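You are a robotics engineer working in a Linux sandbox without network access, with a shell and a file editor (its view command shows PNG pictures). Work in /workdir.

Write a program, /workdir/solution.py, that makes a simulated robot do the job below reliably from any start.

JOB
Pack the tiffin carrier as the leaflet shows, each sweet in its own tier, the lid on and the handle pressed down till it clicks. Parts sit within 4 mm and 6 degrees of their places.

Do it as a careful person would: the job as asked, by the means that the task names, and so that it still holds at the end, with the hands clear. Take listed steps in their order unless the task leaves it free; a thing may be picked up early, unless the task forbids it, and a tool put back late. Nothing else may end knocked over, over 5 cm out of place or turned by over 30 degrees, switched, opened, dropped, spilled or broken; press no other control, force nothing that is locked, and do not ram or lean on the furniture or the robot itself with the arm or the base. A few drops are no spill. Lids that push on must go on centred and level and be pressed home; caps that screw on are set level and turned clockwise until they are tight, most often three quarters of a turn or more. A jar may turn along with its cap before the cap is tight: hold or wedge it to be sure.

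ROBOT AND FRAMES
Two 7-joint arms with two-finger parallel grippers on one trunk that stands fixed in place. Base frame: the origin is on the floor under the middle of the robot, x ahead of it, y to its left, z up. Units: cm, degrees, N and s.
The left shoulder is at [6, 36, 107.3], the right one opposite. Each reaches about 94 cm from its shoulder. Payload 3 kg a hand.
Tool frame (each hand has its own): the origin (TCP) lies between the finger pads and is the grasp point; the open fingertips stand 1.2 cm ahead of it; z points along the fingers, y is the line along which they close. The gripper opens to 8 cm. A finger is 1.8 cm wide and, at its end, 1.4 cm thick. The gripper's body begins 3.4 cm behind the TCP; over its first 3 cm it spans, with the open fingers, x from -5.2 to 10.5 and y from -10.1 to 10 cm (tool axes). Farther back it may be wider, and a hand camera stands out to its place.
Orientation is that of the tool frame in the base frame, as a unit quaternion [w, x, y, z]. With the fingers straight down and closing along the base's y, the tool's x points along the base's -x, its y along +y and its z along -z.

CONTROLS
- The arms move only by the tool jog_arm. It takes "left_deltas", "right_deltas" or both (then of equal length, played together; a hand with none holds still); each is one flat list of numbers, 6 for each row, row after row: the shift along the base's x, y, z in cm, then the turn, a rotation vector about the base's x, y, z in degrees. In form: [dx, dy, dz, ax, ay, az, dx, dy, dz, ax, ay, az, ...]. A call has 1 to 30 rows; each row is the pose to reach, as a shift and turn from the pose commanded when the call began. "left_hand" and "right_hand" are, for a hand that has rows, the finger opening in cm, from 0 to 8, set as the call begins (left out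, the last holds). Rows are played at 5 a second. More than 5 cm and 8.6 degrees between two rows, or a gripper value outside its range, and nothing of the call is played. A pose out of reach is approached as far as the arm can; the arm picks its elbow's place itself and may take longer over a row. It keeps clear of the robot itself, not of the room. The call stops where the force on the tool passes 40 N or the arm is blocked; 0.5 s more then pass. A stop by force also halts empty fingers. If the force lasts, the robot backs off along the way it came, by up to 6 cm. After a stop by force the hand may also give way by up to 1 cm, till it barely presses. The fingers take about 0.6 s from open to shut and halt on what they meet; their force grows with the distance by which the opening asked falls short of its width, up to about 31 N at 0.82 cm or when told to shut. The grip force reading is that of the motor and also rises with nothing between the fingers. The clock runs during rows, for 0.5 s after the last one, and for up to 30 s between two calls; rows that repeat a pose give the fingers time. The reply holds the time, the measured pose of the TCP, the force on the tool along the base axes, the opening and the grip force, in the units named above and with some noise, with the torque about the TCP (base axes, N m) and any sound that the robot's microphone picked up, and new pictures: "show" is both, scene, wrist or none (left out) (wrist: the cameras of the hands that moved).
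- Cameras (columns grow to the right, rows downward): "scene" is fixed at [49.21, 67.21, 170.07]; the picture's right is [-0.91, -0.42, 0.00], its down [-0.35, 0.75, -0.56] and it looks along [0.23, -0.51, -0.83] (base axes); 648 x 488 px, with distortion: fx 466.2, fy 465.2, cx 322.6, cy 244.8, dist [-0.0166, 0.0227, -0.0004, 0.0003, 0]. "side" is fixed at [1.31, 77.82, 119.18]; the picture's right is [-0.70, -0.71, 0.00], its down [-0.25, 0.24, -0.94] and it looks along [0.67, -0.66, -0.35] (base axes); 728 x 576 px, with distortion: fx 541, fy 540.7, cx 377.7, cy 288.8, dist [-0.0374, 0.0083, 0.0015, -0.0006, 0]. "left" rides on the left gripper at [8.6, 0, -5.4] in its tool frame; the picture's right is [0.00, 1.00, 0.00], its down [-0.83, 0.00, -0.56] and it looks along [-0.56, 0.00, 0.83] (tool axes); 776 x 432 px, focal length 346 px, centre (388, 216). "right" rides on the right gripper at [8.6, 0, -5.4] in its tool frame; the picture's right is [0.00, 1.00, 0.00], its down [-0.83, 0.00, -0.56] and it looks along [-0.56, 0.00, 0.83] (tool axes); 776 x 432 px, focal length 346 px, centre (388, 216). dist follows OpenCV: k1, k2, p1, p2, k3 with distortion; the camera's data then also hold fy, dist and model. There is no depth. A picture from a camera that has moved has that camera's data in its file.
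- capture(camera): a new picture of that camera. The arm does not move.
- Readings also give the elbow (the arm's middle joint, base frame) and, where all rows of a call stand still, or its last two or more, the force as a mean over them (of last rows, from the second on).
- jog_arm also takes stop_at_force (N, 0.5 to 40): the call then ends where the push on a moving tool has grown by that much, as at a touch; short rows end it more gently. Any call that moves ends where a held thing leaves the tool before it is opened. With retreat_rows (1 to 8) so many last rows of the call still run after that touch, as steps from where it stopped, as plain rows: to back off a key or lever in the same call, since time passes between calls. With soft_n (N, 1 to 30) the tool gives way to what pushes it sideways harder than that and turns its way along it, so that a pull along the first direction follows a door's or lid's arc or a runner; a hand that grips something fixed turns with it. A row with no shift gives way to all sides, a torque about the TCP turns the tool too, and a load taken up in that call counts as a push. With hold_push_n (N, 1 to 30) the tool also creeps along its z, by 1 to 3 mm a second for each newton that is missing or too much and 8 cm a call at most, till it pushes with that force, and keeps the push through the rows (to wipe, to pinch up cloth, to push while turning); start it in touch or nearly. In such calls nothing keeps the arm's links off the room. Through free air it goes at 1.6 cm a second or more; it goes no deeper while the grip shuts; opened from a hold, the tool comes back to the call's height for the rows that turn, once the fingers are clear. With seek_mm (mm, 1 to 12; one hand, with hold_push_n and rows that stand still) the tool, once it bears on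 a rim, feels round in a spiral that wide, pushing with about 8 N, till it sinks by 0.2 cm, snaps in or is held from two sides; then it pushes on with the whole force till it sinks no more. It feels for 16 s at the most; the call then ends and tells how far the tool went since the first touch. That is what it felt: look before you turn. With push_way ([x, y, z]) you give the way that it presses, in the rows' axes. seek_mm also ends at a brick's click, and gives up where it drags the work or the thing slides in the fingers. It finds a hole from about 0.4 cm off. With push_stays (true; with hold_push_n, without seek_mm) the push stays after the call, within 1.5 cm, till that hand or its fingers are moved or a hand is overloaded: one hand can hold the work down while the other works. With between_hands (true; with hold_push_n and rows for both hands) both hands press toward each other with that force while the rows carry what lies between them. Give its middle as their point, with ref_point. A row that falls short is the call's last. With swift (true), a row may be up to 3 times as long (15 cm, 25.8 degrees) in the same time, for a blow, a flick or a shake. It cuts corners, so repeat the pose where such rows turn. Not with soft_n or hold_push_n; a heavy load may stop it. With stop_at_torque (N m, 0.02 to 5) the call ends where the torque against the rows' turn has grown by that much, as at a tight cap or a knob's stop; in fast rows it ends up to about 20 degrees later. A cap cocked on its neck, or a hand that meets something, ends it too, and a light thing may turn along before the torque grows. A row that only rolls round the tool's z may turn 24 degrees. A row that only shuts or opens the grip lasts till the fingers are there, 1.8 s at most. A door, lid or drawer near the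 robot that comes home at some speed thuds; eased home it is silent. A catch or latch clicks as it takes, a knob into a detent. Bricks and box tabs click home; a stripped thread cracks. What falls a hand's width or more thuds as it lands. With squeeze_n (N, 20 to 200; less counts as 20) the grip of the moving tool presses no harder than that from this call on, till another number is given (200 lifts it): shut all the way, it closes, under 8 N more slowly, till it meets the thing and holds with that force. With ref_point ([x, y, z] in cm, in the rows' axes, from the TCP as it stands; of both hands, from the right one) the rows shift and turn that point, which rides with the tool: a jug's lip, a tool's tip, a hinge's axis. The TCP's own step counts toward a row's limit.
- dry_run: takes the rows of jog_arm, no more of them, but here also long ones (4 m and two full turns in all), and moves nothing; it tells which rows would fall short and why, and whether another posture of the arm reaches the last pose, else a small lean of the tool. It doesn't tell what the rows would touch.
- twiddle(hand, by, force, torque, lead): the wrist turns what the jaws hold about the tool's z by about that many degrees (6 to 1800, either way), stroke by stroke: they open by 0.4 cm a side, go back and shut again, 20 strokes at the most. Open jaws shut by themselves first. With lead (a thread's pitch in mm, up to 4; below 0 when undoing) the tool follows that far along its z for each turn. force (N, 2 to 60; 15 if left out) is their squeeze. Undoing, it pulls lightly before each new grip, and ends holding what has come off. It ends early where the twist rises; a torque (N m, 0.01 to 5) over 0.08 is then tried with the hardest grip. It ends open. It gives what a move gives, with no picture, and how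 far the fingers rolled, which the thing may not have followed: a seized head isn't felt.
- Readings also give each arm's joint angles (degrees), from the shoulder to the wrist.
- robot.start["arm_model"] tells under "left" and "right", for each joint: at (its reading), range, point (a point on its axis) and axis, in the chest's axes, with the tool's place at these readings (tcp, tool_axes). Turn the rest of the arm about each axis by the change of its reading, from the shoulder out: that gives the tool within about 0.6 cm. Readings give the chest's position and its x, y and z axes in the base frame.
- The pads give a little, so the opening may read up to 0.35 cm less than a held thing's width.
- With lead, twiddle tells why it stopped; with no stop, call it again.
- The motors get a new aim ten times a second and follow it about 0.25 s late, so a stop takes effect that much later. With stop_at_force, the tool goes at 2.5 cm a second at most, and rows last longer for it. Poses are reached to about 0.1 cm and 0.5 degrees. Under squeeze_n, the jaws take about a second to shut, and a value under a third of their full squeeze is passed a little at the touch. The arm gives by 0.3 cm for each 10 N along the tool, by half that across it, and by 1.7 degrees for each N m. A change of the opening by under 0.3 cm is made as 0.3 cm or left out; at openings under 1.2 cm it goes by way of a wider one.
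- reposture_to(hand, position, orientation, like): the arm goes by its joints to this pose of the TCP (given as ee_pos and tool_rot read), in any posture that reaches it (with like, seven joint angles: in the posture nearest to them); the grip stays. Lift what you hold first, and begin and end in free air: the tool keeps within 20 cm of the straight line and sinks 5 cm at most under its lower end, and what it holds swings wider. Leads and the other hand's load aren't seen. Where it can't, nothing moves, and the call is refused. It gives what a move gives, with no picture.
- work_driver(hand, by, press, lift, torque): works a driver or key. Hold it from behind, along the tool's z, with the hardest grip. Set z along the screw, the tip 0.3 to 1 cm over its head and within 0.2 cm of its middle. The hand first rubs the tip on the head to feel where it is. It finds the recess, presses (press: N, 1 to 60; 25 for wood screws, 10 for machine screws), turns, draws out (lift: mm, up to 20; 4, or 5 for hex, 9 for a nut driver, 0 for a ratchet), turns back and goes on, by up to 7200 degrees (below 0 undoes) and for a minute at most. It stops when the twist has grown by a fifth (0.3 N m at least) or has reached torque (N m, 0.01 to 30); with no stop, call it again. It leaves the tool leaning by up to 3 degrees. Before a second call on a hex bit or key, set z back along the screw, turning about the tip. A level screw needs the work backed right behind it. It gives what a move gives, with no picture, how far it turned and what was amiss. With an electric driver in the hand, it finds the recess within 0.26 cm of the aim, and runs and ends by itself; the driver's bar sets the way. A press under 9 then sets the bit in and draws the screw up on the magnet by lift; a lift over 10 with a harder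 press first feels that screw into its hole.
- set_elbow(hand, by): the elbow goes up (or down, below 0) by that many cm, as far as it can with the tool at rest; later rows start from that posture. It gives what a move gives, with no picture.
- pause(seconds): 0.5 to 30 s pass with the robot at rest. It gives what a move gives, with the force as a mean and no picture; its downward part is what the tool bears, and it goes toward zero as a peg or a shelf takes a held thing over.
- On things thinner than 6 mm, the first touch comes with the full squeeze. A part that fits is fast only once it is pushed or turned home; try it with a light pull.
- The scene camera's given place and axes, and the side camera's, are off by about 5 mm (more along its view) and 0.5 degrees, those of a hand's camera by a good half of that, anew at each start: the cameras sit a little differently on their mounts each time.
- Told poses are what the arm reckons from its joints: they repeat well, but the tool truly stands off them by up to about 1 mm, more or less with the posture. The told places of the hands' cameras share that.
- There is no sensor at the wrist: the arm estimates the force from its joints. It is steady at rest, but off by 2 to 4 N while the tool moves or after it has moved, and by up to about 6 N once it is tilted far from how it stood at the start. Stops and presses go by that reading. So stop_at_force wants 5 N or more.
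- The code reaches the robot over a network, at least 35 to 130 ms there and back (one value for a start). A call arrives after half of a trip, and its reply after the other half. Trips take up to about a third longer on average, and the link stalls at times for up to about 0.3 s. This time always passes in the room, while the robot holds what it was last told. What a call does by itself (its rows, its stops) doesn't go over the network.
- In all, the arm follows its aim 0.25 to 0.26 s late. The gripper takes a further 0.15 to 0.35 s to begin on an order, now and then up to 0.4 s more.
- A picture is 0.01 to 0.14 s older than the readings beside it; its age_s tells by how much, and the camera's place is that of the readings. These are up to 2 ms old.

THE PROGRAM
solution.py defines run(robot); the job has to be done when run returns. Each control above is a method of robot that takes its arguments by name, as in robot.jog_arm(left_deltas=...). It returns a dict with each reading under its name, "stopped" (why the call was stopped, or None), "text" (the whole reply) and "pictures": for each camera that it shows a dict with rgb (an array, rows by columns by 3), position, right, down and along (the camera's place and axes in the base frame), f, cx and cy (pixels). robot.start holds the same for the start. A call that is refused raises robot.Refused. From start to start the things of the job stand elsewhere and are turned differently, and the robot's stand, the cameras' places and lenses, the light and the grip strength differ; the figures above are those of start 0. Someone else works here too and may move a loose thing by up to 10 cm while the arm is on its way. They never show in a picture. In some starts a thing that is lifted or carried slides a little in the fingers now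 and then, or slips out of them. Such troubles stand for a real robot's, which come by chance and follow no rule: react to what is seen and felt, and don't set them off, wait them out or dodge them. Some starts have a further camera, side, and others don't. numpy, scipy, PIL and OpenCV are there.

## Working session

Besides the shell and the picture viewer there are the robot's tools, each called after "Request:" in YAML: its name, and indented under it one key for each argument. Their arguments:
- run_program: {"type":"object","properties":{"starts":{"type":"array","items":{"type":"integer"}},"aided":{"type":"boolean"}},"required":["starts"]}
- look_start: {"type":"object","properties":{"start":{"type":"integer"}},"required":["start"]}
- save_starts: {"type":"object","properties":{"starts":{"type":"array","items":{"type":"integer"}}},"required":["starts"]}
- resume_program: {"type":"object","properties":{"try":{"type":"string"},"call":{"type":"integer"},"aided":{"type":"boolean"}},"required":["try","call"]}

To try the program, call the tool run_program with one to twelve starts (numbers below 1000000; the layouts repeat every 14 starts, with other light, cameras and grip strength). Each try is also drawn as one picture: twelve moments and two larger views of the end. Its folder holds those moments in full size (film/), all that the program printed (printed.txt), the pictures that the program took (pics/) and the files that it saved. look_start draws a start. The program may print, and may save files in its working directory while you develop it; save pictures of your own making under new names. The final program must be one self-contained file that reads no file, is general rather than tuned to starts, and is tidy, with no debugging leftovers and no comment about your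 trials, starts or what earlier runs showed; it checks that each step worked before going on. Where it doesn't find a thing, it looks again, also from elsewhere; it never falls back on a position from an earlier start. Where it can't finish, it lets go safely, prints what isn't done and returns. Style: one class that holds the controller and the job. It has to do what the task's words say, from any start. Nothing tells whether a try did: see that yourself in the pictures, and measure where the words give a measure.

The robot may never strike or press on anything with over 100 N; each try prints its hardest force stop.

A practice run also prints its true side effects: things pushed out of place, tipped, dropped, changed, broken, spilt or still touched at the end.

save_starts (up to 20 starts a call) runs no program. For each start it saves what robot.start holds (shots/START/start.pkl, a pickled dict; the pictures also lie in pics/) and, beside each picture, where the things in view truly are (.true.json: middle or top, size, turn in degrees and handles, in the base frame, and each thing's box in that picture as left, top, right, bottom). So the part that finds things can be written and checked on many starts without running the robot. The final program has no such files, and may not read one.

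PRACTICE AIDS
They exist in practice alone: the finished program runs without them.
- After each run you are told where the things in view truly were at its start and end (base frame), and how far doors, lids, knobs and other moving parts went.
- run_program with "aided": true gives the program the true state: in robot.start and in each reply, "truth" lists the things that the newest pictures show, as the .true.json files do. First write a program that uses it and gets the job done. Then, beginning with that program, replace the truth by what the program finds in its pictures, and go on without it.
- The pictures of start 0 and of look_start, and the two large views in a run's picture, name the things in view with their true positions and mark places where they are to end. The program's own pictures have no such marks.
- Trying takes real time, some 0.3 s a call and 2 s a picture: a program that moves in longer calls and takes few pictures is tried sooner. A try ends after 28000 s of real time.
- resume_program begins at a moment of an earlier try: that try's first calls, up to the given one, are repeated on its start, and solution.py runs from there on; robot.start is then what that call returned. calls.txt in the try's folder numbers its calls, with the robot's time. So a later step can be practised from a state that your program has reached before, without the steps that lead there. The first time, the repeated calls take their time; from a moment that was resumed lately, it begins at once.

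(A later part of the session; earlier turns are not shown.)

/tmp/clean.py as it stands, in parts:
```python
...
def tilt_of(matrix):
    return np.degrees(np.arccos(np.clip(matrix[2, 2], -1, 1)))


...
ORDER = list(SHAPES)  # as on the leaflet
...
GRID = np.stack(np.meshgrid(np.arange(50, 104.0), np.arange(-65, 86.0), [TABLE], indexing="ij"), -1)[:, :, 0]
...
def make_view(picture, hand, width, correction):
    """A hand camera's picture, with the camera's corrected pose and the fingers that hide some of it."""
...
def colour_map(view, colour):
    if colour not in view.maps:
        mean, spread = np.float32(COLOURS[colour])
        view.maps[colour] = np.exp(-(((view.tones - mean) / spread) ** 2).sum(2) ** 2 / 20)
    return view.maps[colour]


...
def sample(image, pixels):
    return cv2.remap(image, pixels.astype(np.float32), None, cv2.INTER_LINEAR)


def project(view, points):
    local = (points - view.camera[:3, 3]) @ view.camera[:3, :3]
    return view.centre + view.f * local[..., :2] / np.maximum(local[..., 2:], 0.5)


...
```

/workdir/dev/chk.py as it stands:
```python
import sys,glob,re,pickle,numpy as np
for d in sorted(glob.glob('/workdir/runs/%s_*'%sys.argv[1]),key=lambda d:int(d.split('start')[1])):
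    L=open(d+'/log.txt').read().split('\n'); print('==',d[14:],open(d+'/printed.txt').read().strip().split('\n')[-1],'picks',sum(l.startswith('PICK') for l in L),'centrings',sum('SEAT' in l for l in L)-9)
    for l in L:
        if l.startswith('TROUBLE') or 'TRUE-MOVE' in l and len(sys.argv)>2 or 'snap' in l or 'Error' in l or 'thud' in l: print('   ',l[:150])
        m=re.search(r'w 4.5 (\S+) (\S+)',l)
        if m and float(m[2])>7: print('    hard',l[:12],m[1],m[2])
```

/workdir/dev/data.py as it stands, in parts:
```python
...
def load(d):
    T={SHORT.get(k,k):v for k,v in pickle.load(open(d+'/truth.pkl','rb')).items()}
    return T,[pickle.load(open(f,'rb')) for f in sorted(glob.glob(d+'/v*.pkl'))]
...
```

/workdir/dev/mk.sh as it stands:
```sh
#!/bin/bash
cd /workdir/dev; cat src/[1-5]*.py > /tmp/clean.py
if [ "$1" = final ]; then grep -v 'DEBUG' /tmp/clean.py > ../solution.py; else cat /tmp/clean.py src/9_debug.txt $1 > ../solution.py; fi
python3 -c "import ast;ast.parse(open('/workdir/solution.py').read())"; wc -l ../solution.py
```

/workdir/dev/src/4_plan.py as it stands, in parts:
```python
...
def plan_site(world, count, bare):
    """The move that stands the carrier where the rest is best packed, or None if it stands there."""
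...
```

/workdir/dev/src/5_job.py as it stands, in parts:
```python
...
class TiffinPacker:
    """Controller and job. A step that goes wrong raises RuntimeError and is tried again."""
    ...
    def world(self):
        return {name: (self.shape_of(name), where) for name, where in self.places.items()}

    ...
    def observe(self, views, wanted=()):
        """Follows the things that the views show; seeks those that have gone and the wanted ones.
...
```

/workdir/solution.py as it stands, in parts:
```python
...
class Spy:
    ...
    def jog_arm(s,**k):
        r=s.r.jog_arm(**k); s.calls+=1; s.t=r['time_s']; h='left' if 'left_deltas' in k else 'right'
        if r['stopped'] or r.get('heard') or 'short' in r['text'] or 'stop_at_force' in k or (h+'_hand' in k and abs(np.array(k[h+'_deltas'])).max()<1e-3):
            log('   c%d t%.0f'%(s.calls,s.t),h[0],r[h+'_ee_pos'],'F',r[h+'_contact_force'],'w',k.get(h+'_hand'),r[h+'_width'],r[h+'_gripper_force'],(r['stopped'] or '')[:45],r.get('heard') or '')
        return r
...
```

Request:
run_program:
  starts: [28,29,30,31,32,33,34,35,36,37,38,39]
  aided: true

```text
start 28: the program ran to its end; ended at 524 s after 327 calls; force stops 0; side effects: none; picture: runs/020_start28/film.png
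truly, at the start (base frame, cm): tiffin frame middle [76.3, 3.9, 80.7], turned -92.0 degrees; green tiffin tier middle [88.2, 30.6, 74.6], turned -96.0 degrees; palm cake middle [61.5, -35.6, 73.6], turned 131.0 degrees; yellow tiffin tier middle [69.9, 22.8, 74.6], turned -180.0 degrees; cotton cake middle [61.1, -12.4, 74.4], turned 113.0 degrees; blue tiffin tier middle [81.3, -14.1, 74.6], turned -152.0 degrees; coconut custard middle [60.8, -21.0, 74.4], turned 173.0 degrees; tiffin lid middle [72.7, 51.1, 73.8], turned -52.0 degrees; tiffin handle middle [81.3, -33.6, 73.3], turned -150.0 degrees; sweets board middle [63.6, -18.4, 72.4], turned -104.0 degrees
truly, at the end (base frame, cm): tiffin frame middle [70.9, 2.8, 80.7], turned -90.0 degrees; green tiffin tier middle [70.9, 2.8, 74.9], turned 90.0 degrees; palm cake middle [70.7, 2.8, 74.5], turned 145.0 degrees; yellow tiffin tier middle [70.8, 2.8, 79.7], turned -90.0 degrees; cotton cake middle [70.7, 2.9, 79.3], turned 98.0 degrees; blue tiffin tier middle [70.8, 2.7, 84.5], turned -90.0 degrees; coconut custard middle [70.6, 2.8, 84.1], turned 84.0 degrees; tiffin lid middle [70.8, 2.8, 88.3], turned -82.0 degrees; tiffin handle middle [70.9, 2.8, 91.5], turned -90.0 degrees
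The carrier is packed and its handle has clicked.
t 523.8 calls 327 packed 9

start 29: the program ran to its end; ended at 489 s after 362 calls; force stops 0; side effects: none; picture: runs/020_start29/film.png
truly, at the start (base frame, cm): tiffin frame middle [71.6, 10.5, 80.7], turned 84.0 degrees; green tiffin tier middle [84.0, 28.2, 74.6], turned -108.0 degrees; palm cake middle [62.9, -25.4, 74.1], turned 52.0 degrees; yellow tiffin tier middle [64.8, 41.8, 74.6], turned -78.0 degrees; cotton cake middle [61.8, -14.0, 74.4], turned 171.0 degrees; blue tiffin tier middle [85.4, -3.4, 74.6], turned -86.0 degrees; coconut custard middle [66.4, 25.8, 73.6], turned 72.0 degrees; tiffin lid middle [82.1, 48.7, 73.8], turned 146.0 degrees; tiffin handle middle [78.5, -21.3, 73.3], turned 161.0 degrees; sweets board middle [62.4, -12.6, 72.4], turned -84.0 degrees
truly, at the end (base frame, cm): tiffin frame middle [68.0, 7.8, 80.7], turned 91.0 degrees; green tiffin tier middle [68.0, 7.7, 74.9], turned 91.0 degrees; palm cake middle [68.0, 7.6, 74.5], turned 83.0 degrees; yellow tiffin tier middle [68.0, 7.7, 79.7], turned -89.0 degrees; cotton cake middle [68.1, 7.7, 79.3], turned 158.0 degrees; blue tiffin tier middle [68.1, 7.8, 84.5], turned -89.0 degrees; coconut custard middle [68.1, 7.7, 84.1], turned 133.0 degrees; tiffin lid middle [68.1, 7.7, 88.3], turned 117.0 degrees; tiffin handle middle [68.0, 7.8, 91.5], turned -89.0 degrees
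Trouble: the green tier isn't where it was.
The carrier is packed and its handle has clicked.
t 488.5 calls 362 packed 9

start 30: the program ran to its end; ended at 491 s after 349 calls; force stops 0; side effects: none; picture: runs/020_start30/film.png
truly, at the start (base frame, cm): tiffin frame middle [82.5, 24.8, 80.7], turned 26.0 degrees; green tiffin tier middle [81.2, 59.3, 74.6], turned 71.0 degrees; palm cake middle [71.2, -18.1, 73.6], turned 16.0 degrees; yellow tiffin tier middle [71.4, 41.3, 74.6], turned 168.0 degrees; cotton cake middle [65.0, 20.9, 74.4], turned -179.0 degrees; blue tiffin tier middle [83.7, 5.9, 74.6], turned -31.0 degrees; coconut custard middle [58.9, -1.8, 73.6], turned -68.0 degrees; tiffin lid middle [63.7, 63.3, 73.8], turned -72.0 degrees; tiffin handle middle [90.3, -14.6, 73.3], turned 140.0 degrees; sweets board middle [65.9, 10.1, 72.4], turned -76.0 degrees
truly, at the end (base frame, cm): tiffin frame middle [82.6, 24.9, 80.7], turned 27.0 degrees; green tiffin tier middle [82.7, 25.0, 74.9], turned 27.0 degrees; palm cake middle [82.7, 25.1, 74.5], turned 11.0 degrees; yellow tiffin tier middle [82.6, 24.9, 79.7], turned -152.0 degrees; cotton cake middle [82.7, 25.0, 79.3], turned -168.0 degrees; blue tiffin tier middle [82.6, 25.0, 84.5], turned 27.0 degrees; coconut custard middle [82.6, 25.0, 84.1], turned -56.0 degrees; tiffin lid middle [82.6, 25.0, 88.3], turned -105.0 degrees; tiffin handle middle [82.6, 24.9, 91.5], turned 27.0 degrees
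Trouble: the lid isn't where it was.
The carrier is packed and its handle has clicked.
t 490.8 calls 349 packed 9

start 31: the program ran to its end; ended at 570 s after 355 calls; force stops 0; side effects: none; picture: runs/020_start31/film.png
truly, at the start (base frame, cm): tiffin frame middle [80.9, 12.3, 80.7], turned -84.0 degrees; green tiffin tier middle [84.9, 32.8, 74.6], turned -174.0 degrees; palm cake middle [66.0, -19.3, 74.1], turned 74.0 degrees; yellow tiffin tier middle [65.6, 31.6, 74.6], turned -24.0 degrees; cotton cake middle [66.6, 16.9, 73.6], turned -112.0 degrees; blue tiffin tier middle [82.0, -8.0, 74.6], turned -23.0 degrees; coconut custard middle [58.8, 18.6, 73.6], turned 89.0 degrees; tiffin lid middle [86.5, 56.3, 73.8], turned 140.0 degrees; tiffin handle middle [79.7, -23.0, 73.3], turned 170.0 degrees; sweets board middle [64.6, -6.8, 72.4], turned -85.0 degrees
truly, at the end (base frame, cm): tiffin frame middle [74.9, 7.2, 80.7], turned -90.0 degrees; green tiffin tier middle [74.9, 7.2, 74.9], turned -90.0 degrees; palm cake middle [75.0, 7.2, 74.5], turned 48.0 degrees; yellow tiffin tier middle [74.9, 7.2, 79.7], turned -90.0 degrees; cotton cake middle [75.0, 7.1, 79.3], turned -142.0 degrees; blue tiffin tier middle [74.9, 7.2, 84.5], turned -90.0 degrees; coconut custard middle [74.9, 7.2, 84.1], turned 179.0 degrees; tiffin lid middle [74.8, 7.3, 88.3], turned 81.0 degrees; tiffin handle middle [74.9, 7.2, 91.5], turned -90.0 degrees
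Trouble: the frame isn't where it was.
The carrier is packed and its handle has clicked.
t 569.5 calls 355 packed 9

start 32: the program ran to its end; ended at 567 s after 357 calls; force stops 0; side effects: none; picture: runs/020_start32/film.png
truly, at the start (base frame, cm): tiffin frame middle [83.0, 14.7, 80.7], turned 151.0 degrees; green tiffin tier middle [87.6, 38.8, 74.6], turned 74.0 degrees; palm cake middle [74.7, -31.9, 73.6], turned 152.0 degrees; yellow tiffin tier middle [65.8, 34.5, 74.6], turned 4.0 degrees; cotton cake middle [59.9, -9.9, 74.4], turned 47.0 degrees; blue tiffin tier middle [86.7, -7.3, 74.6], turned 105.0 degrees; coconut custard middle [74.9, -22.6, 73.6], turned 96.0 degrees; tiffin lid middle [70.8, 52.0, 73.8], turned -179.0 degrees; tiffin handle middle [71.8, -3.6, 73.3], turned 87.0 degrees; sweets board middle [61.5, -2.7, 72.4], turned -91.0 degrees
truly, at the end (base frame, cm): tiffin frame middle [62.0, 16.0, 80.7], turned -90.0 degrees; green tiffin tier middle [62.0, 15.9, 74.9], turned -90.0 degrees; palm cake middle [61.9, 15.9, 74.5], turned 169.0 degrees; yellow tiffin tier middle [62.1, 16.0, 79.7], turned -90.0 degrees; cotton cake middle [62.0, 16.0, 79.3], turned 63.0 degrees; blue tiffin tier middle [62.0, 15.9, 84.5], turned 90.0 degrees; coconut custard middle [61.8, 15.8, 84.1], turned 0.0 degrees; tiffin lid middle [62.1, 15.9, 88.3], turned 151.0 degrees; tiffin handle middle [62.0, 16.0, 91.5], turned -90.0 degrees
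Trouble: the coconut custard slipped out of the fingers.
The carrier is packed and its handle has clicked.
t 567.2 calls 357 packed 9

start 33: the program ran to its end; ended at 569 s after 398 calls; force stops 0; side effects: none; picture: runs/020_start33/film.png
truly, at the start (base frame, cm): tiffin frame middle [81.7, 13.3, 80.7], turned 107.0 degrees; green tiffin tier middle [82.9, 34.5, 74.6], turned 5.0 degrees; palm cake middle [67.9, 6.7, 73.6], turned 141.0 degrees; yellow tiffin tier middle [64.1, 23.4, 74.6], turned -36.0 degrees; cotton cake middle [57.7, -11.5, 73.6], turned -47.0 degrees; blue tiffin tier middle [79.2, -12.7, 74.6], turned -88.0 degrees; coconut custard middle [60.8, -22.6, 74.1], turned 69.0 degrees; tiffin lid middle [90.7, 50.8, 73.8], turned 180.0 degrees; tiffin handle middle [79.6, -30.0, 73.3], turned -148.0 degrees; sweets board middle [64.5, -10.0, 72.4], turned -90.0 degrees
truly, at the end (base frame, cm): tiffin frame middle [67.1, 60.9, 80.7], turned 90.0 degrees; green tiffin tier middle [67.1, 60.9, 74.9], turned 90.0 degrees; palm cake middle [67.2, 60.8, 74.5], turned -129.0 degrees; yellow tiffin tier middle [67.0, 60.9, 79.7], turned -90.0 degrees; cotton cake middle [67.1, 60.9, 79.3], turned -18.0 degrees; blue tiffin tier middle [67.1, 60.9, 84.5], turned -90.0 degrees; coconut custard middle [67.0, 60.9, 84.1], turned 22.0 degrees; tiffin lid middle [67.0, 60.9, 88.3], turned -76.0 degrees; tiffin handle middle [67.1, 60.9, 91.5], turned -90.0 degrees
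Trouble: the carrier isn't where it was.
The carrier is packed and its handle has clicked.
t 568.8 calls 398 packed 9

start 34: the program did not end by itself; ended at 38 s after 18 calls; force stops 0; side effects: none; picture: runs/020_start34/film.png
truly, at the start (base frame, cm): tiffin frame middle [82.7, 10.3, 80.7], turned 100.0 degrees; green tiffin tier middle [85.9, 29.7, 74.6], turned 10.0 degrees; palm cake middle [65.7, -15.0, 74.4], turned 54.0 degrees; yellow tiffin tier middle [63.2, 28.7, 74.6], turned -121.0 degrees; cotton cake middle [62.8, 12.6, 73.6], turned 58.0 degrees; blue tiffin tier middle [79.8, -13.1, 74.6], turned -164.0 degrees; coconut custard middle [66.1, 3.9, 73.6], turned -127.0 degrees; tiffin lid middle [73.9, 48.9, 73.8], turned -48.0 degrees; tiffin handle middle [81.7, -33.7, 73.3], turned 8.0 degrees; sweets board middle [65.3, -16.1, 72.4], turned -90.0 degrees
truly, at the end (base frame, cm): tiffin frame middle [82.7, 10.3, 80.7], turned 100.0 degrees; green tiffin tier middle [85.9, 29.7, 74.6], turned 10.0 degrees; palm cake middle [65.7, -15.0, 74.4], turned 54.0 degrees; yellow tiffin tier middle [63.2, 28.7, 74.6], turned -121.0 degrees; cotton cake middle [62.8, 12.6, 73.6], turned 58.0 degrees; blue tiffin tier middle [79.8, -13.1, 74.6], turned -164.0 degrees; coconut custard middle [66.1, 3.9, 73.6], turned -127.0 degrees; tiffin lid middle [73.9, 48.9, 73.8], turned -48.0 degrees; tiffin handle middle [81.7, -33.7, 73.3], turned 8.0 degrees; sweets board middle [65.3, -16.1, 72.4], turned -90.0 degrees

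start 35: the program ran to its end; ended at 704 s after 499 calls; force stops 0; side effects: none; picture: runs/020_start35/film.png
truly, at the start (base frame, cm): tiffin frame middle [83.4, 18.8, 80.7], turned -110.0 degrees; green tiffin tier middle [85.2, 37.1, 74.6], turned 20.0 degrees; palm cake middle [63.1, 5.2, 73.6], turned -22.0 degrees; yellow tiffin tier middle [66.2, 29.1, 74.6], turned -68.0 degrees; cotton cake middle [71.6, 13.2, 73.6], turned 92.0 degrees; blue tiffin tier middle [87.0, -2.4, 74.6], turned -89.0 degrees; coconut custard middle [65.2, -10.0, 74.4], turned -42.0 degrees; tiffin lid middle [70.0, 55.9, 73.8], turned 119.0 degrees; tiffin handle middle [90.1, -20.8, 73.3], turned 1.0 degrees; sweets board middle [68.7, -12.4, 72.4], turned -79.0 degrees
truly, at the end (base frame, cm): tiffin frame middle [72.2, 71.1, 80.7], turned -91.0 degrees; green tiffin tier middle [72.2, 71.0, 74.9], turned 89.0 degrees; palm cake middle [72.2, 71.0, 74.5], turned 51.0 degrees; yellow tiffin tier middle [72.2, 71.0, 79.7], turned -91.0 degrees; cotton cake middle [72.2, 71.1, 79.3], turned 152.0 degrees; blue tiffin tier middle [72.2, 71.1, 84.5], turned -91.0 degrees; coconut custard middle [72.2, 71.1, 84.1], turned -73.0 degrees; tiffin lid middle [72.1, 46.9, 73.8], turned 26.0 degrees; tiffin handle middle [90.1, -20.8, 73.3], turned 1.0 degrees
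Trouble: the blue tier slipped out of the fingers.
Trouble: the left arm does not get to its pose.
Trouble: the lid slipped out of the fingers.
Trouble: the left arm does not get to its pose.
Trouble: the left arm does not get to its pose.
Trouble: the left arm does not get to its pose.
Trouble: the left arm does not get to its pose.
Trouble: the left arm does not get to its pose.
Trouble: the left arm does not get to its pose.
Trouble: the left arm does not get to its pose.
Trouble: the left arm does not get to its pose.
Not packed: lid, handle.
t 703.8 calls 499 packed 7

start 36: the program ran to its end; ended at 633 s after 398 calls; force stops 0; side effects: none; picture: runs/020_start36/film.png
truly, at the start (base frame, cm): tiffin frame middle [82.8, 16.9, 80.7], turned 146.0 degrees; green tiffin tier middle [79.8, 39.8, 74.6], turned 156.0 degrees; palm cake middle [60.3, 19.3, 73.6], turned 69.0 degrees; yellow tiffin tier middle [62.3, 35.6, 74.6], turned 101.0 degrees; cotton cake middle [58.8, 2.9, 74.1], turned -121.0 degrees; blue tiffin tier middle [81.5, -1.6, 74.6], turned -91.0 degrees; coconut custard middle [71.9, -25.2, 73.6], turned -157.0 degrees; tiffin lid middle [80.0, 57.0, 73.8], turned -109.0 degrees; tiffin handle middle [85.2, -22.1, 73.3], turned -116.0 degrees; sweets board middle [64.5, -5.0, 72.4], turned -90.0 degrees
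truly, at the end (base frame, cm): tiffin frame middle [74.9, 23.1, 80.7], turned -90.0 degrees; green tiffin tier middle [74.8, 23.1, 74.9], turned 90.0 degrees; palm cake middle [74.7, 23.2, 74.5], turned -96.0 degrees; yellow tiffin tier middle [74.8, 23.2, 79.7], turned 90.0 degrees; cotton cake middle [74.8, 23.1, 79.3], turned -166.0 degrees; blue tiffin tier middle [74.8, 23.2, 84.5], turned -90.0 degrees; coconut custard middle [74.9, 23.2, 84.1], turned 82.0 degrees; tiffin lid middle [74.8, 23.0, 88.3], turned -135.0 degrees; tiffin handle middle [74.9, 23.1, 91.5], turned -90.0 degrees
Trouble: the blue tier slipped out of the fingers.
Trouble: the coconut custard isn't where it was.
Trouble: the handle doesn't sit right.
The carrier is packed and its handle has clicked.
t 632.7 calls 398 packed 9

start 37: the program ran to its end; ended at 511 s after 352 calls; force stops 0; side effects: none; picture: runs/020_start37/film.png
truly, at the start (base frame, cm): tiffin frame middle [81.2, 12.1, 80.7], turned -20.0 degrees; green tiffin tier middle [82.9, 48.9, 74.6], turned 53.0 degrees; palm cake middle [63.9, 4.4, 73.6], turned -104.0 degrees; yellow tiffin tier middle [64.2, 17.5, 74.6], turned 101.0 degrees; cotton cake middle [84.1, 28.1, 73.6], turned 39.0 degrees; blue tiffin tier middle [83.1, -6.7, 74.6], turned -175.0 degrees; coconut custard middle [57.5, -5.5, 73.6], turned -110.0 degrees; tiffin lid middle [64.9, 45.3, 73.8], turned -29.0 degrees; tiffin handle middle [78.1, -23.5, 73.3], turned -138.0 degrees; sweets board middle [64.5, -10.0, 72.4], turned -90.0 degrees
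truly, at the end (base frame, cm): tiffin frame middle [69.1, 64.9, 80.7], turned 90.0 degrees; green tiffin tier middle [69.2, 64.9, 74.9], turned 90.0 degrees; palm cake middle [69.2, 64.9, 74.5], turned -106.0 degrees; yellow tiffin tier middle [69.2, 64.9, 79.7], turned 90.0 degrees; cotton cake middle [69.2, 64.7, 79.3], turned -37.0 degrees; blue tiffin tier middle [69.1, 64.9, 84.5], turned 90.0 degrees; coconut custard middle [69.1, 64.8, 84.1], turned -126.0 degrees; tiffin lid middle [69.1, 64.8, 88.3], turned -13.0 degrees; tiffin handle middle [69.1, 64.9, 91.5], turned -90.0 degrees
Trouble: there is no way to bring the palm cake to the carrier.
The carrier is packed and its handle has clicked.
t 511.2 calls 352 packed 9

start 38: the program ran to its end; ended at 589 s after 420 calls; force stops 0; side effects: none; picture: runs/020_start38/film.png
truly, at the start (base frame, cm): tiffin frame middle [66.1, 7.8, 80.7], turned -154.0 degrees; green tiffin tier middle [85.9, 32.8, 74.6], turned -133.0 degrees; palm cake middle [67.2, -24.3, 74.4], turned -167.0 degrees; yellow tiffin tier middle [64.5, 30.7, 74.6], turned 106.0 degrees; cotton cake middle [80.6, 18.9, 73.6], turned -113.0 degrees; blue tiffin tier middle [86.2, -8.6, 74.6], turned 135.0 degrees; coconut custard middle [76.2, -26.5, 73.6], turned -65.0 degrees; tiffin lid middle [66.4, 51.5, 73.8], turned -4.0 degrees; tiffin handle middle [91.0, -28.6, 73.3], turned -147.0 degrees; sweets board middle [64.2, -14.9, 72.4], turned -87.0 degrees
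truly, at the end (base frame, cm): tiffin frame middle [74.1, 3.4, 80.7], turned -157.0 degrees; green tiffin tier middle [74.0, 3.4, 74.9], turned -157.0 degrees; palm cake middle [74.0, 3.3, 74.5], turned -77.0 degrees; yellow tiffin tier middle [74.0, 3.3, 79.7], turned 23.0 degrees; cotton cake middle [74.0, 3.3, 79.3], turned -163.0 degrees; blue tiffin tier middle [74.1, 3.4, 84.5], turned -157.0 degrees; coconut custard middle [74.1, 3.4, 84.1], turned 15.0 degrees; tiffin lid middle [74.1, 3.3, 88.3], turned -41.0 degrees; tiffin handle middle [74.1, 3.4, 91.5], turned -157.0 degrees
Trouble: the frame isn't where it was.
Trouble: the cotton cake slipped out of the fingers.
The carrier is packed and its handle has clicked.
t 588.8 calls 420 packed 9

start 39: the program ran to its end; ended at 507 s after 337 calls; force stops 0; side effects: none; picture: runs/020_start39/film.png
truly, at the start (base frame, cm): tiffin frame middle [75.6, 15.6, 80.7], turned -82.0 degrees; green tiffin tier middle [90.4, 23.9, 74.6], turned -93.0 degrees; palm cake middle [61.1, 2.8, 74.1], turned -87.0 degrees; yellow tiffin tier middle [67.6, 33.6, 74.6], turned 13.0 degrees; cotton cake middle [63.7, 18.6, 73.6], turned -6.0 degrees; blue tiffin tier middle [78.7, -9.1, 74.6], turned 177.0 degrees; coconut custard middle [77.0, 1.6, 73.6], turned 81.0 degrees; tiffin lid middle [77.7, 52.9, 73.8], turned -75.0 degrees; tiffin handle middle [76.9, -27.9, 73.3], turned 116.0 degrees; sweets board middle [64.5, -10.0, 72.4], turned -90.0 degrees
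truly, at the end (base frame, cm): tiffin frame middle [64.8, 68.9, 80.7], turned -90.0 degrees; green tiffin tier middle [64.9, 68.9, 74.9], turned -90.0 degrees; palm cake middle [65.0, 69.0, 74.5], turned 49.0 degrees; yellow tiffin tier middle [64.9, 68.9, 79.7], turned -90.0 degrees; cotton cake middle [64.9, 68.9, 79.3], turned 9.0 degrees; blue tiffin tier middle [64.9, 68.9, 84.5], turned 91.0 degrees; coconut custard middle [64.9, 68.8, 84.1], turned 68.0 degrees; tiffin lid middle [64.9, 68.9, 88.3], turned -59.0 degrees; tiffin handle middle [64.8, 68.9, 91.5], turned -90.0 degrees
Trouble: the frame isn't where it was.
The carrier is packed and its handle has clicked.
t 506.8 calls 337 packed 9
```

```bash
cd /workdir/runs && ls 020_start34; cat 020_start34/log.txt; echo ---; cat 020_start34/printed.txt; echo ---; tail -8 020_start34/calls.txt | cut -c1-300; echo; grep -n -E "TROUBLE|PICK|short" 020_start35/log.txt | cut -c1-200
```

```text
calls.txt
film
film.png
log.txt
pics
printed.txt
solution.py
v002.pkl
v004.pkl
v006.pkl
v008.pkl
v011.pkl
v014.pkl
v016.pkl
v018.pkl
---
---
11 14.7 s capture
12 19.5 s jog_arm
13 20.3 s jog_arm
14 20.4 s capture
15 34.5 s jog_arm
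16 34.6 s capture
17 37.4 s jog_arm
18 37.6 s capture

1:PICK c18 frame left cost 1.7 lean 0 yaw -90 slant 0 from [83.33 18.82 72.  ] to [72. 71. 72.]
11:PICK c40 green tier left cost 1.0 lean 0 yaw 0 slant 0 from [85.16 37.13 71.93] to [72.13 70.97 72.32]
29:PICK c72 palm cake left cost 1.2 lean 0 yaw 337.5 slant 0 from [63.06  5.24 71.89] to [72.16 71.   72.92]
48:PICK c106 yellow tier left cost 0.4 lean 0 yaw 180 slant 0 from [66.12 29.15 72.05] to [72.13 70.96 77.12]
65:PICK c140 cotton cake left cost 1.2 lean 0 yaw 247.5 slant 0 from [71.44 13.05 71.99] to [72.21 70.96 77.72]
84:PICK c177 blue tier left cost 4.8 lean -10 yaw 180 slant 20 from [86.85 -2.44 72.03] to [72.22 70.97 81.92]
91:TROUBLE c190 the blue tier slipped out of the fingers
92:PICK c195 blue tier left cost 1.6 lean 0 yaw 180 slant 10 from [88.58 55.77 71.9 ] to [72.2  71.03 81.92]
109:PICK c229 coconut custard left cost 1.2 lean 0 yaw 337.5 slant 0 from [65.15 -9.96 72.69] to [72.15 71.02 82.52]
128:PICK c265 lid left cost 0.1 lean 0 yaw 52.5 slant 0 from [70.   55.88 72.05] to [72.17 71.02 86.55]
138:TROUBLE c281 the left arm does not get to its pose
140:TROUBLE c284 the lid slipped out of the fingers
141:PICK c289 lid left cost 0.0 lean 0 yaw 322.5 slant 0 from [76.64 45.76 71.95] to [72.12 71.03 86.55]
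151:TROUBLE c304 the left arm does not get to its pose
156:PICK c315 lid left cost 0.0 lean 0 yaw 322.5 slant 0 from [73.03 46.87 72.  ] to [72.12 71.   86.55]
166:TROUBLE c332 the left arm does not get to its pose
171:PICK c343 lid left cost 0.0 lean 0 yaw 322.5 slant 0 from [70.91 47.   72.  ] to [72.12 70.96 86.55]
181:TROUBLE c358 the left arm does not get to its pose
187:PICK c370 lid left cost 0.0 lean 0 yaw 322.5 slant 0 from [74.03 46.92 71.99] to [72.14 70.96 86.55]
197:TROUBLE c385 the left arm does not get to its pose
202:PICK c396 lid left cost 0.0 lean 0 yaw 322.5 slant 0 from [74.09 46.95 72.  ] to [72.14 70.95 86.55]
212:TROUBLE c411 the left arm does not get to its pose
217:PICK c422 lid left cost 0.0 lean 0 yaw 322.5 slant 0 from [73.95 47.   72.  ] to [72.15 70.97 86.55]
227:TROUBLE c437 the left arm does not get to its pose
233:PICK c449 lid left cost 0.0 lean 0 yaw 322.5 slant 0 from [73.98 47.   72.  ] to [72.15 71.   86.55]
243:TROUBLE c464 the left arm does not get to its pose
248:PICK c475 lid left cost 0.0 lean 0 yaw 322.5 slant 0 from [72.04 47.03 72.  ] to [72.15 71.03 86.55]
258:TROUBLE c490 the left arm does not get to its pose
```

```bash
cd /workdir/dev && python3 chk.py 020
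```

```text
== 020_start28 t 523.8 calls 327 packed 9 picks 9 centrings 0
       c322 t516 l [71.08, 2.74, 96.41] F [0.9, -0.1, 4.4] w None 0.0 32.3 stopped in row 13 (left hand): the force on t snap
== 020_start29 t 488.5 calls 362 packed 9 picks 10 centrings 1
    TROUBLE c43 the green tier isn't where it was
    hard    c186 t269 3.84 12.6
       c357 t482 l [68.13, 7.88, 96.39] F [-2.9, -1.8, 2.8] w None 0.0 34.7 stopped in row 9 (left hand): the force on th snap
== 020_start30 t 490.8 calls 349 packed 9 picks 10 centrings 0
    TROUBLE c253 the lid isn't where it was
       c344 t485 l [82.76, 25.06, 96.44] F [2.7, -0.7, 2.4] w None 0.0 32.8 stopped in row 10 (left hand): the force on t snap
== 020_start31 t 569.5 calls 355 packed 9 picks 11 centrings 0
    TROUBLE c23 the frame isn't where it was
       c350 t562 l [75.08, 7.02, 96.44] F [-0.9, 0.3, 2.8] w None 0.0 32.3 stopped in row 10 (left hand): the force on t snap
== 020_start32 t 567.2 calls 357 packed 9 picks 10 centrings 0
    hard    c85 t149  3.91 15.7
    hard    c225 t363 3.83 13.2
    TROUBLE c231 the coconut custard slipped out of the fingers
       c352 t559 l [62.17, 15.91, 96.42] F [1.2, -1.3, 1.9] w None 0.0 30.9 stopped in row 8 (left hand): the force on th snap
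== 020_start33 t 568.8 calls 398 packed 9 picks 11 centrings 1
    TROUBLE c307 the carrier isn't where it was
       c393 t563 l [67.09, 61.05, 96.44] F [1.5, -2.4, 5.9] w None 0.0 36.8 stopped in row 11 (left hand): the force on t snap
== 020_start34  picks 0 centrings -9
== 020_start35 t 703.8 calls 499 packed 7 picks 17 centrings -3
    TROUBLE c190 the blue tier slipped out of the fingers
    TROUBLE c281 the left arm does not get to its pose
    TROUBLE c284 the lid slipped out of the fingers
    TROUBLE c304 the left arm does not get to its pose
    TROUBLE c332 the left arm does not get to its pose
    TROUBLE c358 the left arm does not get to its pose
    TROUBLE c385 the left arm does not get to its pose
    TROUBLE c411 the left arm does not get to its pose
    TROUBLE c437 the left arm does not get to its pose
    TROUBLE c464 the left arm does not get to its pose
    TROUBLE c490 the left arm does not get to its pose
== 020_start36 t 632.7 calls 398 packed 9 picks 12 centrings 2
    hard    c76 t142  3.88 14.9
    hard    c173 t286 4.09 23.1
    TROUBLE c197 the blue tier slipped out of the fingers
    TROUBLE c239 the coconut custard isn't where it was
    TROUBLE c381 the handle doesn't sit right
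       c393 t624 l [74.97, 23.04, 96.45] F [0.0, 1.4, 0.4] w None 0.0 27.7 stopped in row 8 (left hand): the force on th snap
== 020_start37 t 511.2 calls 352 packed 9 picks 10 centrings 0
    TROUBLE c73 there is no way to bring the palm cake to the carrier
    hard    c109 t183 3.86 12.5
       c347 t505 l [69.15, 64.9, 96.44] F [0.8, 1.3, 1.2] w None 0.0 26.9 stopped in row 6 (left hand): the force on th snap
== 020_start38 t 588.8 calls 420 packed 9 picks 11 centrings 3
    TROUBLE c23 the frame isn't where it was
    hard    c73 t131  3.92 13.9
    hard    c161 t249 3.96 14.2
    TROUBLE c165 the cotton cake slipped out of the fingers
       c414 t580 l [74.04, 3.32, 96.54] F [0.3, 0.2, 2.5] w None 0.0 23.4 stopped in row 9 (left hand): the force on th snap
== 020_start39 t 506.8 calls 337 packed 9 picks 10 centrings 0
    TROUBLE c22 the frame isn't where it was
       c332 t500 l [64.86, 68.9, 96.43] F [-0.7, -0.6, 5.0] w None 0.0 23.1 stopped in row 8 (left hand): the force on th snap
```

```bash
cd /workdir/dev && cat > t9.py <<'EOF'
import sys,glob,time,pickle,faulthandler
faulthandler.dump_traceback_later(200,exit=True)
exec(''.join(open(f).read() for f in sorted(glob.glob('/workdir/dev/src/[1-5]*.py'))))
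d='/workdir/runs/'+sys.argv[1]
R=[pickle.load(open(d+'/v%03d.pkl'%int(a),'rb')) for a in sys.argv[2:]]
class Rb: start={}
j=TiffinPacker(Rb); r=R[-1]; j.places=r['places']; j.packed=r['packed']; j.bare=r['bare']
V=[make_view(*r['args']) for r in R]
t=time.time(); print(j.observe(V,['frame',*ORDER[j.packed:]]),time.time()-t,flush=True)
for n,w in j.places.items(): print(n,w[:3,3].round(1),round(tilt_of(w),1))
t=time.time(); p=plan_site(j.world(),j.packed,j.bare); print(p and (p.hand,p.goal[:3,3]),time.time()-t)
EOF
OMP_NUM_THREADS=1 /usr/bin/time -v python3 t9.py 020_start34 16 18 2>&1 | grep -v -E "^\s+(Average|Page|Swaps|File|Socket|Signals|Volunt|Involunt|Major|Minor)"; sed -n 128,160p ../runs/020_start35/log.txt | cut -c1-200
```

```text
bash: line 129: /usr/bin/time: No such file or directory
PICK c265 lid left cost 0.1 lean 0 yaw 52.5 slant 0 from [70.   55.88 72.05] to [72.17 71.02 86.55]
  obs c269 lid err[-0.03  0.07 -0.06] yaw0.0 tilt0.4/0  
  obs c271 lid err[-0.02  0.04 -0.08] yaw0.0 tilt0.2/0  
   c274 t397 l [70.0, 55.95, 75.25] F [0.6, -1.1, 1.0] w None 4.48 0.1  
   c275 t398 l [70.0, 55.95, 75.24] F [0.4, -1.0, 1.1] w 0.0 2.08 29.6  
  load c277 lid sup 0.89/0.85 n62 d [ 0.21  0.02 -0.18] [ 0.   0.3 -0. ] err[-0.23 -0.09  0.06] yaw0.0 tilt0.6/0
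   c278 t404 l [71.82, 69.21, 95.05] F [-1.1, 1.3, -2.6] w None 2.08 30.3  
   c279 t406 l [71.88, 69.14, 95.01] F [-1.8, 0.2, -1.2] w None 2.08 30.0  
   c280 t407 l [71.78, 69.43, 94.88] F [-0.5, -0.6, -2.3] w None 2.08 30.4  
   c281 t408 l [71.78, 69.42, 94.88] F [-0.4, -0.5, -2.2] w None 2.08 29.8  
TROUBLE c281 the left arm does not get to its pose
   c284 t414 l [74.1, 42.94, 77.69] F [0.9, 0.6, -0.4] w None 0.0 23.1 stopped in row 19 (left hand): the held thing 
TROUBLE c284 the lid slipped out of the fingers
PICK c289 lid left cost 0.0 lean 0 yaw 322.5 slant 0 from [76.64 45.76 71.95] to [72.12 71.03 86.55]
  obs c293 lid err[-0.04  0.03 -0.07] yaw0.0 tilt0.3/0  
  obs c295 lid err[-0.06  0.04 -0.07] yaw0.0 tilt0.1/0  
   c297 t431 l [76.66, 45.72, 75.41] F [-0.6, -0.5, -0.4] w None 4.48 0.1  
   c298 t432 l [76.67, 45.72, 75.39] F [-0.7, -0.5, -0.3] w 0.0 2.08 29.5  
  load c300 lid sup 0.98/0.80 n61 d [ 0.02 -0.01  0.1 ] [ 0.1  0.4 -0. ] err[-0.06  0.07 -0.1 ] yaw0.0 tilt0.4/0
   c301 t437 l [72.52, 68.56, 95.13] F [-0.7, 0.6, -1.9] w None 2.08 30.4  
   c302 t438 l [72.51, 68.56, 95.25] F [0.0, 1.8, -3.0] w None 2.08 30.0  
   c303 t439 l [72.51, 68.55, 95.24] F [-0.3, 2.1, -3.3] w None 2.08 30.3  
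   c304 t440 l [72.56, 68.6, 95.22] F [1.0, -0.7, -1.7] w None 2.08 30.1  
TROUBLE c304 the left arm does not get to its pose
  conveyed c306-307 5s
   c308 t448 l [73.09, 46.93, 75.38] F [-1.5, 1.0, 0.3] w None 2.08 30.1 stopped in row 7 (left hand): the force on th 
  lowered [ 0.07 -0.06 -0.07]
   c309 t450 l [73.01, 46.9, 75.4] F [-1.4, -0.5, -0.4] w 4.08 4.08 0.0  
PICK c315 lid left cost 0.0 lean 0 yaw 322.5 slant 0 from [73.03 46.87 72.  ] to [72.12 71.   86.55]
  obs c319 lid err[-0.02 -0.01 -0.07] yaw0.0 tilt0.4/0  
  obs c321 lid err[-0.04 -0.02 -0.1 ] yaw0.0 tilt0.1/0  
   c325 t467 l [72.97, 46.86, 75.27] F [0.8, -0.5, 0.5] w None 4.48 0.1  
   c326 t469 l [73.0, 46.82, 75.27] F [-0.7, 0.5, 0.2] w 0.0 2.08 30.0  
```

```bash
cd /workdir/dev && OMP_NUM_THREADS=1 python3 t9.py 020_start34 16 18 2>&1 | tail -30
```

```text
{'lid', 'yellow tier', 'green tier', 'frame', 'handle', 'coconut custard', 'palm cake', 'cotton cake', 'blue tier'} 0.5963866710662842
lid [73.8 48.8 72.1] 0.6
green tier [85.9 29.7 72. ] 0.1
yellow tier [63.2 28.6 72. ] 0.5
blue tier [ 79.9 -13.2  72. ] 0.6
palm cake [ 65.9 -15.   72.6] 1.4
cotton cake [62.8 12.4 72. ] 0.2
coconut custard [66.1  3.9 72. ] 1.0
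frame [82.7 10.3 72. ] 0.0
handle [ 81.4 -30.1  73.7] 97.9
('left', array([71., 65., 72.])) 4.664630889892578
```

```bash
cd /workdir/dev && sed -i "s/(r\['stopped'\] or '')\[:45\],r.get('heard') or '')/(r['stopped'] or '')[:45],r.get('heard') or '',*([r[h+'_joint angles'],r['text'][max(r['text'].find('short')-60,0):][:260].replace(chr(10),' ')] if 'short' in r['text'] else []))/" src/9_debug.txt && ./mk.sh && sed -n 299,304p ../runs/020_start35/calls.txt
```

```text
1382 ../solution.py
299 432.5 s jog_arm
300 432.5 s capture
301 436.6 s jog_arm
302 437.6 s jog_arm
303 438.6 s jog_arm
304 439.6 s jog_arm
```

```bash
cd /workdir/dev && python3 - <<'EOF'
s=open('t9.py').read()
s=s.replace("t=time.time(); p=plan_site","""wood, board = (np.array([sample(colour_map(view, colour), project(view, GRID)) for view in V]) for colour in ("wood", "board"))
j.bare = (j.bare | (wood.max(0) > 0.3)) & (board.sum(0) <= 0.6 * np.maximum(wood, board).sum(0) + 0.05)
t=time.time(); p=plan_site""")+"\nimport resource; print(resource.getrusage(resource.RUSAGE_SELF).ru_maxrss/1e3,'MB')\n"
open('t9.py','w').write(s)
EOF
OMP_NUM_THREADS=1 python3 t9.py 020_start34 16 18 2>&1 | tail -3; ls -la --time-style=full-iso ../runs/020_start34 ../runs/020_start33 | grep -E "v0(02|04|14|16|18)|film.png|log|printed"; free -m; df -h /workdir /tmp; du -sh ../runs
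```

```text
handle [ 81.4 -30.1  73.7] 97.9
('left', array([71., 65., 72.])) 4.458525657653809
188.6 MB
-rw-r--r--  1 agent agent 1573611 1970-01-01 00:00:00.000000000 +0000 film.png
-rw-r--r--  1 agent agent   15733 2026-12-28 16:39:08.998730068 +0000 log.txt
-rw-r--r--  1 agent agent     118 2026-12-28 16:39:11.931578360 +0000 printed.txt
-rw-r--r--  1 agent agent 1016408 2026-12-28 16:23:17.999690085 +0000 v002.pkl
-rw-r--r--  1 agent agent 1016408 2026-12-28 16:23:19.867336591 +0000 v004.pkl
-rw-r--r--  1 agent agent 1016408 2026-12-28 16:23:35.628131104 +0000 v014.pkl
-rw-r--r--  1 agent agent 1017906 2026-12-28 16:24:03.651919008 +0000 v016.pkl
-rw-r--r--  1 agent agent 1017906 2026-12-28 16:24:06.776625963 +0000 v018.pkl
-rw-r--r--  1 agent agent 1138673 1970-01-01 00:00:00.000000000 +0000 film.png
-rw-r--r--  1 agent agent       0 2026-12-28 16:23:50.914691344 +0000 log.txt
-rw-r--r--  1 agent agent       0 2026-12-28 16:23:49.834238435 +0000 printed.txt
-rw-r--r--  1 agent agent 1016408 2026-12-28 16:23:53.891872497 +0000 v002.pkl
-rw-r--r--  1 agent agent 1016408 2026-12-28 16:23:56.100691247 +0000 v004.pkl
-rw-r--r--  1 agent agent 1016408 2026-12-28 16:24:15.216257670 +0000 v014.pkl
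-rw-r--r--  1 agent agent 1017906 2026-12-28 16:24:48.494693773 +0000 v016.pkl
-rw-r--r--  1 agent agent 1017906 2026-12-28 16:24:51.415393251 +0000 v018.pkl
               total        used        free      shared  buff/cache   available
Mem:            3984         374        3461          13         381        3610
Swap:              0           0           0
Filesystem      Size  Used Avail Use% Mounted on
/dev/vda        252G  6.9G   75G   9% /
/dev/vda        252G  6.9G   75G   9% /
5.4G	../runs
```

Request:
resume_program:
  try: "020_start35"
  call: 2
  aided: true

```text
start 35: the program ran to its end; ended at 686 s after 505 calls; force stops 0; side effects: none; picture: runs/021_start35/film.png
truly, at the start (base frame, cm): tiffin frame middle [83.4, 18.8, 80.7], turned -110.0 degrees; green tiffin tier middle [85.2, 37.1, 74.6], turned 20.0 degrees; palm cake middle [63.1, 5.2, 73.6], turned -22.0 degrees; yellow tiffin tier middle [66.2, 29.1, 74.6], turned -68.0 degrees; cotton cake middle [71.6, 13.2, 73.6], turned 92.0 degrees; blue tiffin tier middle [87.0, -2.4, 74.6], turned -89.0 degrees; coconut custard middle [65.2, -10.0, 74.4], turned -42.0 degrees; tiffin lid middle [70.0, 55.9, 73.8], turned 119.0 degrees; tiffin handle middle [90.1, -20.8, 73.3], turned 1.0 degrees; sweets board middle [68.7, -12.4, 72.4], turned -79.0 degrees
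truly, at the end (base frame, cm): tiffin frame middle [72.1, 71.0, 80.7], turned -90.0 degrees; green tiffin tier middle [72.1, 71.0, 74.9], turned 90.0 degrees; palm cake middle [72.2, 71.0, 74.5], turned 67.0 degrees; yellow tiffin tier middle [72.2, 71.0, 79.7], turned -90.0 degrees; cotton cake middle [72.1, 71.0, 79.3], turned 138.0 degrees; blue tiffin tier middle [72.2, 70.9, 84.5], turned -90.0 degrees; coconut custard middle [72.2, 70.8, 84.1], turned -70.0 degrees; tiffin lid middle [75.0, 47.0, 73.8], turned 24.0 degrees; tiffin handle middle [90.1, -20.8, 73.3], turned 1.0 degrees
Trouble: the left arm does not get to its pose.
Trouble: the left arm does not get to its pose.
Trouble: the left arm does not get to its pose.
Trouble: the left arm does not get to its pose.
Trouble: the left arm does not get to its pose.
Trouble: the left arm does not get to its pose.
Trouble: the left arm does not get to its pose.
Trouble: the left arm does not get to its pose.
Trouble: the lid slipped out of the fingers.
Trouble: the left arm does not get to its pose.
Not packed: lid, handle.
t 686.3 calls 505 packed 7
```

```bash
cd /workdir/runs; grep -n -m3 -B6 "TROUBLE" 021_start35/log.txt | cut -c1-480 | head -24
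```

```text
126-   c257 t358 l [70.03, 55.91, 75.18] F [-0.6, 1.5, -0.5] w 0.0 2.08 29.9  
127-  load c259 lid sup 0.85/0.87 n61 d [ 0.19  0.03 -0.25] [-0.1  0.4  0. ] err[-0.22 -0.16  0.06] yaw0.0 tilt0.6/0
128-   c260 t364 l [71.94, 69.12, 94.8] F [-0.4, -0.9, -2.5] w None 2.08 29.6   [-163.8, -80.6, 90.3, 71.2, 81.4, 92.9, -68.7]  row 16 (row 16: joint 1 at its end (1 is at the shoulder); short by 0.5 cm and 2.0 degrees) right_ee_pos: [44.04, -43.9, 108.0] right_tool_rot: [0.0, 0.001, 1.0, 0.001] right_contact_force: [0.6, -0.8, -1.4] right_moment: [-0.03, 0.13, 0.07] right_width: 8.0 
129-   c261 t366 l [71.95, 69.02, 94.84] F [-0.8, -0.4, -1.7] w None 2.08 30.3   [-163.7, -80.5, 90.4, 71.2, 81.4, 92.9, -69.1] n: row 2 (row 2: joint 1 at its end (1 is at the shoulder); short by 0.8 cm and 4.0 degrees) right_ee_pos: [44.03, -43.9, 108.0] right_tool_rot: [0.0, 0.001, 1.0, 0.001] right_contact_force: [0.5, -0.8, -1.4] right_moment: [-0.01, 0.12, 0.06] right_width: 8.0 
130-   c262 t367 l [71.95, 69.04, 94.79] F [0.7, -1.0, -1.7] w None 2.08 30.3   [-163.8, -79.2, 92.1, 71.2, 79.5, 91.7, -69.8] n: row 2 (row 2: joint 1 at its end (1 is at the shoulder); short by 0.9 cm and 4.0 degrees) right_ee_pos: [44.04, -43.9, 108.0] right_tool_rot: [0.0, 0.001, 1.0, 0.001] right_contact_force: [0.1, -1.1, -1.2] right_moment: [-0.02, 0.12, 0.09] right_width: 8.0 
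131-   c263 t368 l [72.03, 69.06, 94.9] F [-0.5, -0.8, -0.5] w None 2.08 30.4   [-164.0, -79.1, 92.1, 70.9, 79.5, 91.8, -70.2] n: row 2 (row 2: joint 1 at its end (1 is at the shoulder); short by 0.9 cm and 3.0 degrees) right_ee_pos: [44.03, -43.91, 108.0] right_tool_rot: [0.0, 0.001, 1.0, 0.001] right_contact_force: [0.2, -1.3, -1.1] right_moment: [0.0, 0.12, 0.09] right_width: 8.0 r
132:TROUBLE c263 the left arm does not get to its pose
--
142-   c284 t394 l [74.28, 42.74, 75.27] F [-1.3, -2.3, 2.3] w 0.0 2.08 30.4  
143-  load c286 lid sup 0.92/0.90 n61 d [ 0.08 -0.01 -0.01] [-0. -0. -0.] err[-0.01  0.06 -0.13] yaw0.0 tilt0.1/0
144-   c287 t399 l [72.98, 68.04, 95.06] F [-0.9, -0.4, -1.3] w None 2.08 30.1   [-163.7, -81.6, 88.9, 69.2, 82.5, 93.9, -77.9]  row 16 (row 16: joint 1 at its end (1 is at the shoulder); short by 0.4 cm and 0.0 degrees) right_ee_pos: [44.05, -44.03, 108.08] right_tool_rot: [0.001, -0.001, 1.0, 0.002] right_contact_force: [-0.4, -1.9, -0.9] right_moment: [-0.08, -0.04, 0.11] right_widt
145-   c288 t400 l [72.91, 68.13, 95.18] F [-0.5, -1.3, -1.5] w None 2.08 29.8   [-163.8, -81.5, 88.9, 69.2, 82.5, 94.0, -78.0] n: row 2 (row 2: joint 1 at its end (1 is at the shoulder); short by 1.4 cm and 1.0 degrees) right_ee_pos: [44.02, -44.06, 108.08] right_tool_rot: [0.001, 0.0, 1.0, 0.002] right_contact_force: [-0.4, -1.6, -0.6] right_moment: [-0.09, -0.03, 0.11] right_width: 
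146-   c289 t401 l [72.87, 68.22, 95.11] F [-0.7, -0.8, -0.8] w None 2.08 29.7   [-163.9, -81.6, 88.9, 69.2, 82.5, 93.9, -78.1] n: row 2 (row 2: joint 1 at its end (1 is at the shoulder); short by 1.3 cm and 1.0 degrees) right_ee_pos: [44.03, -44.06, 108.08] right_tool_rot: [0.001, 0.0, 1.0, 0.002] right_contact_force: [-0.4, -1.5, -0.6] right_moment: [-0.12, -0.02, 0.11] right_width: 
147-   c290 t402 l [72.87, 68.21, 95.12] F [-0.8, -0.8, -0.8] w None 2.08 29.8   [-163.9, -81.6, 88.9, 69.2, 82.5, 93.9, -78.1] n: row 2 (row 2: joint 1 at its end (1 is at the shoulder); short by 1.3 cm and 1.0 degrees) right_ee_pos: [44.03, -44.06, 108.08] right_tool_rot: [0.001, 0.0, 1.0, 0.002] right_contact_force: [-0.4, -1.6, -0.6] right_moment: [-0.11, -0.04, 0.12] right_width: 
148:TROUBLE c290 the left arm does not get to its pose
--
158-   c311 t429 l [75.05, 47.08, 75.19] F [-2.5, -0.6, 0.3] w 0.0 2.08 30.3  
159-  load c313 lid sup 0.93/0.79 n61 d [-0.01 -0.02 -0.08] [-0.1  0.4  0. ] err[-0.04  0.04 -0.05] yaw0.0 tilt0.3/0
160-   c314 t434 l [72.48, 68.52, 95.02] F [-0.8, 1.2, -1.3] w None 2.08 29.8   [-163.5, -80.7, 90.1, 70.5, 81.4, 92.8, -78.4]  row 18 (row 18: joint 1 at its end (1 is at the shoulder); short by 2.4 cm and 1.0 degrees) right_ee_pos: [43.99, -44.02, 107.99] right_tool_rot: [0.002, -0.001, 1.0, 0.003] right_contact_force: [-1.1, -1.2, -0.5] right_moment: [0.05, 0.08, 0.02] right_width:
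161-   c315 t435 l [72.49, 68.51, 95.04] F [-0.7, 1.1, -1.9] w None 2.08 30.4   [-163.5, -80.7, 90.1, 70.6, 81.4, 92.8, -78.4] n: row 2 (row 2: joint 1 at its end (1 is at the shoulder); short by 2.5 cm and 2.0 degrees) right_ee_pos: [43.99, -44.03, 107.99] right_tool_rot: [0.002, -0.001, 1.0, 0.003] right_contact_force: [-0.8, -1.3, -0.2] right_moment: [0.06, 0.12, 0.03] right_width:
162-   c316 t436 l [72.49, 68.51, 95.04] F [-0.4, 1.1, -1.9] w None 2.08 30.3   [-163.5, -80.7, 90.1, 70.6, 81.4, 92.8, -78.4] n: row 2 (row 2: joint 1 at its end (1 is at the shoulder); short by 2.5 cm and 2.0 degrees) right_ee_pos: [43.99, -44.03, 107.99] right_tool_rot: [0.002, -0.001, 1.0, 0.003] right_contact_force: [-0.8, -1.3, -0.2] right_moment: [0.05, 0.13, 0.04] right_width:
163-   c317 t437 l [72.49, 68.51, 95.04] F [-0.4, 1.0, -2.1] w None 2.08 29.8   [-163.5, -80.7, 90.1, 70.6, 81.4, 92.8, -78.4] n: row 2 (row 2: joint 1 at its end (1 is at the shoulder); short by 2.5 cm and 2.0 degrees) right_ee_pos: [43.99, -44.03, 107.99] right_tool_rot: [0.002, -0.001, 1.0, 0.003] right_contact_force: [-0.8, -1.3, -0.2] right_moment: [0.05, 0.12, 0.03] right_width:
164:TROUBLE c317 the left arm does not get to its pose
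```

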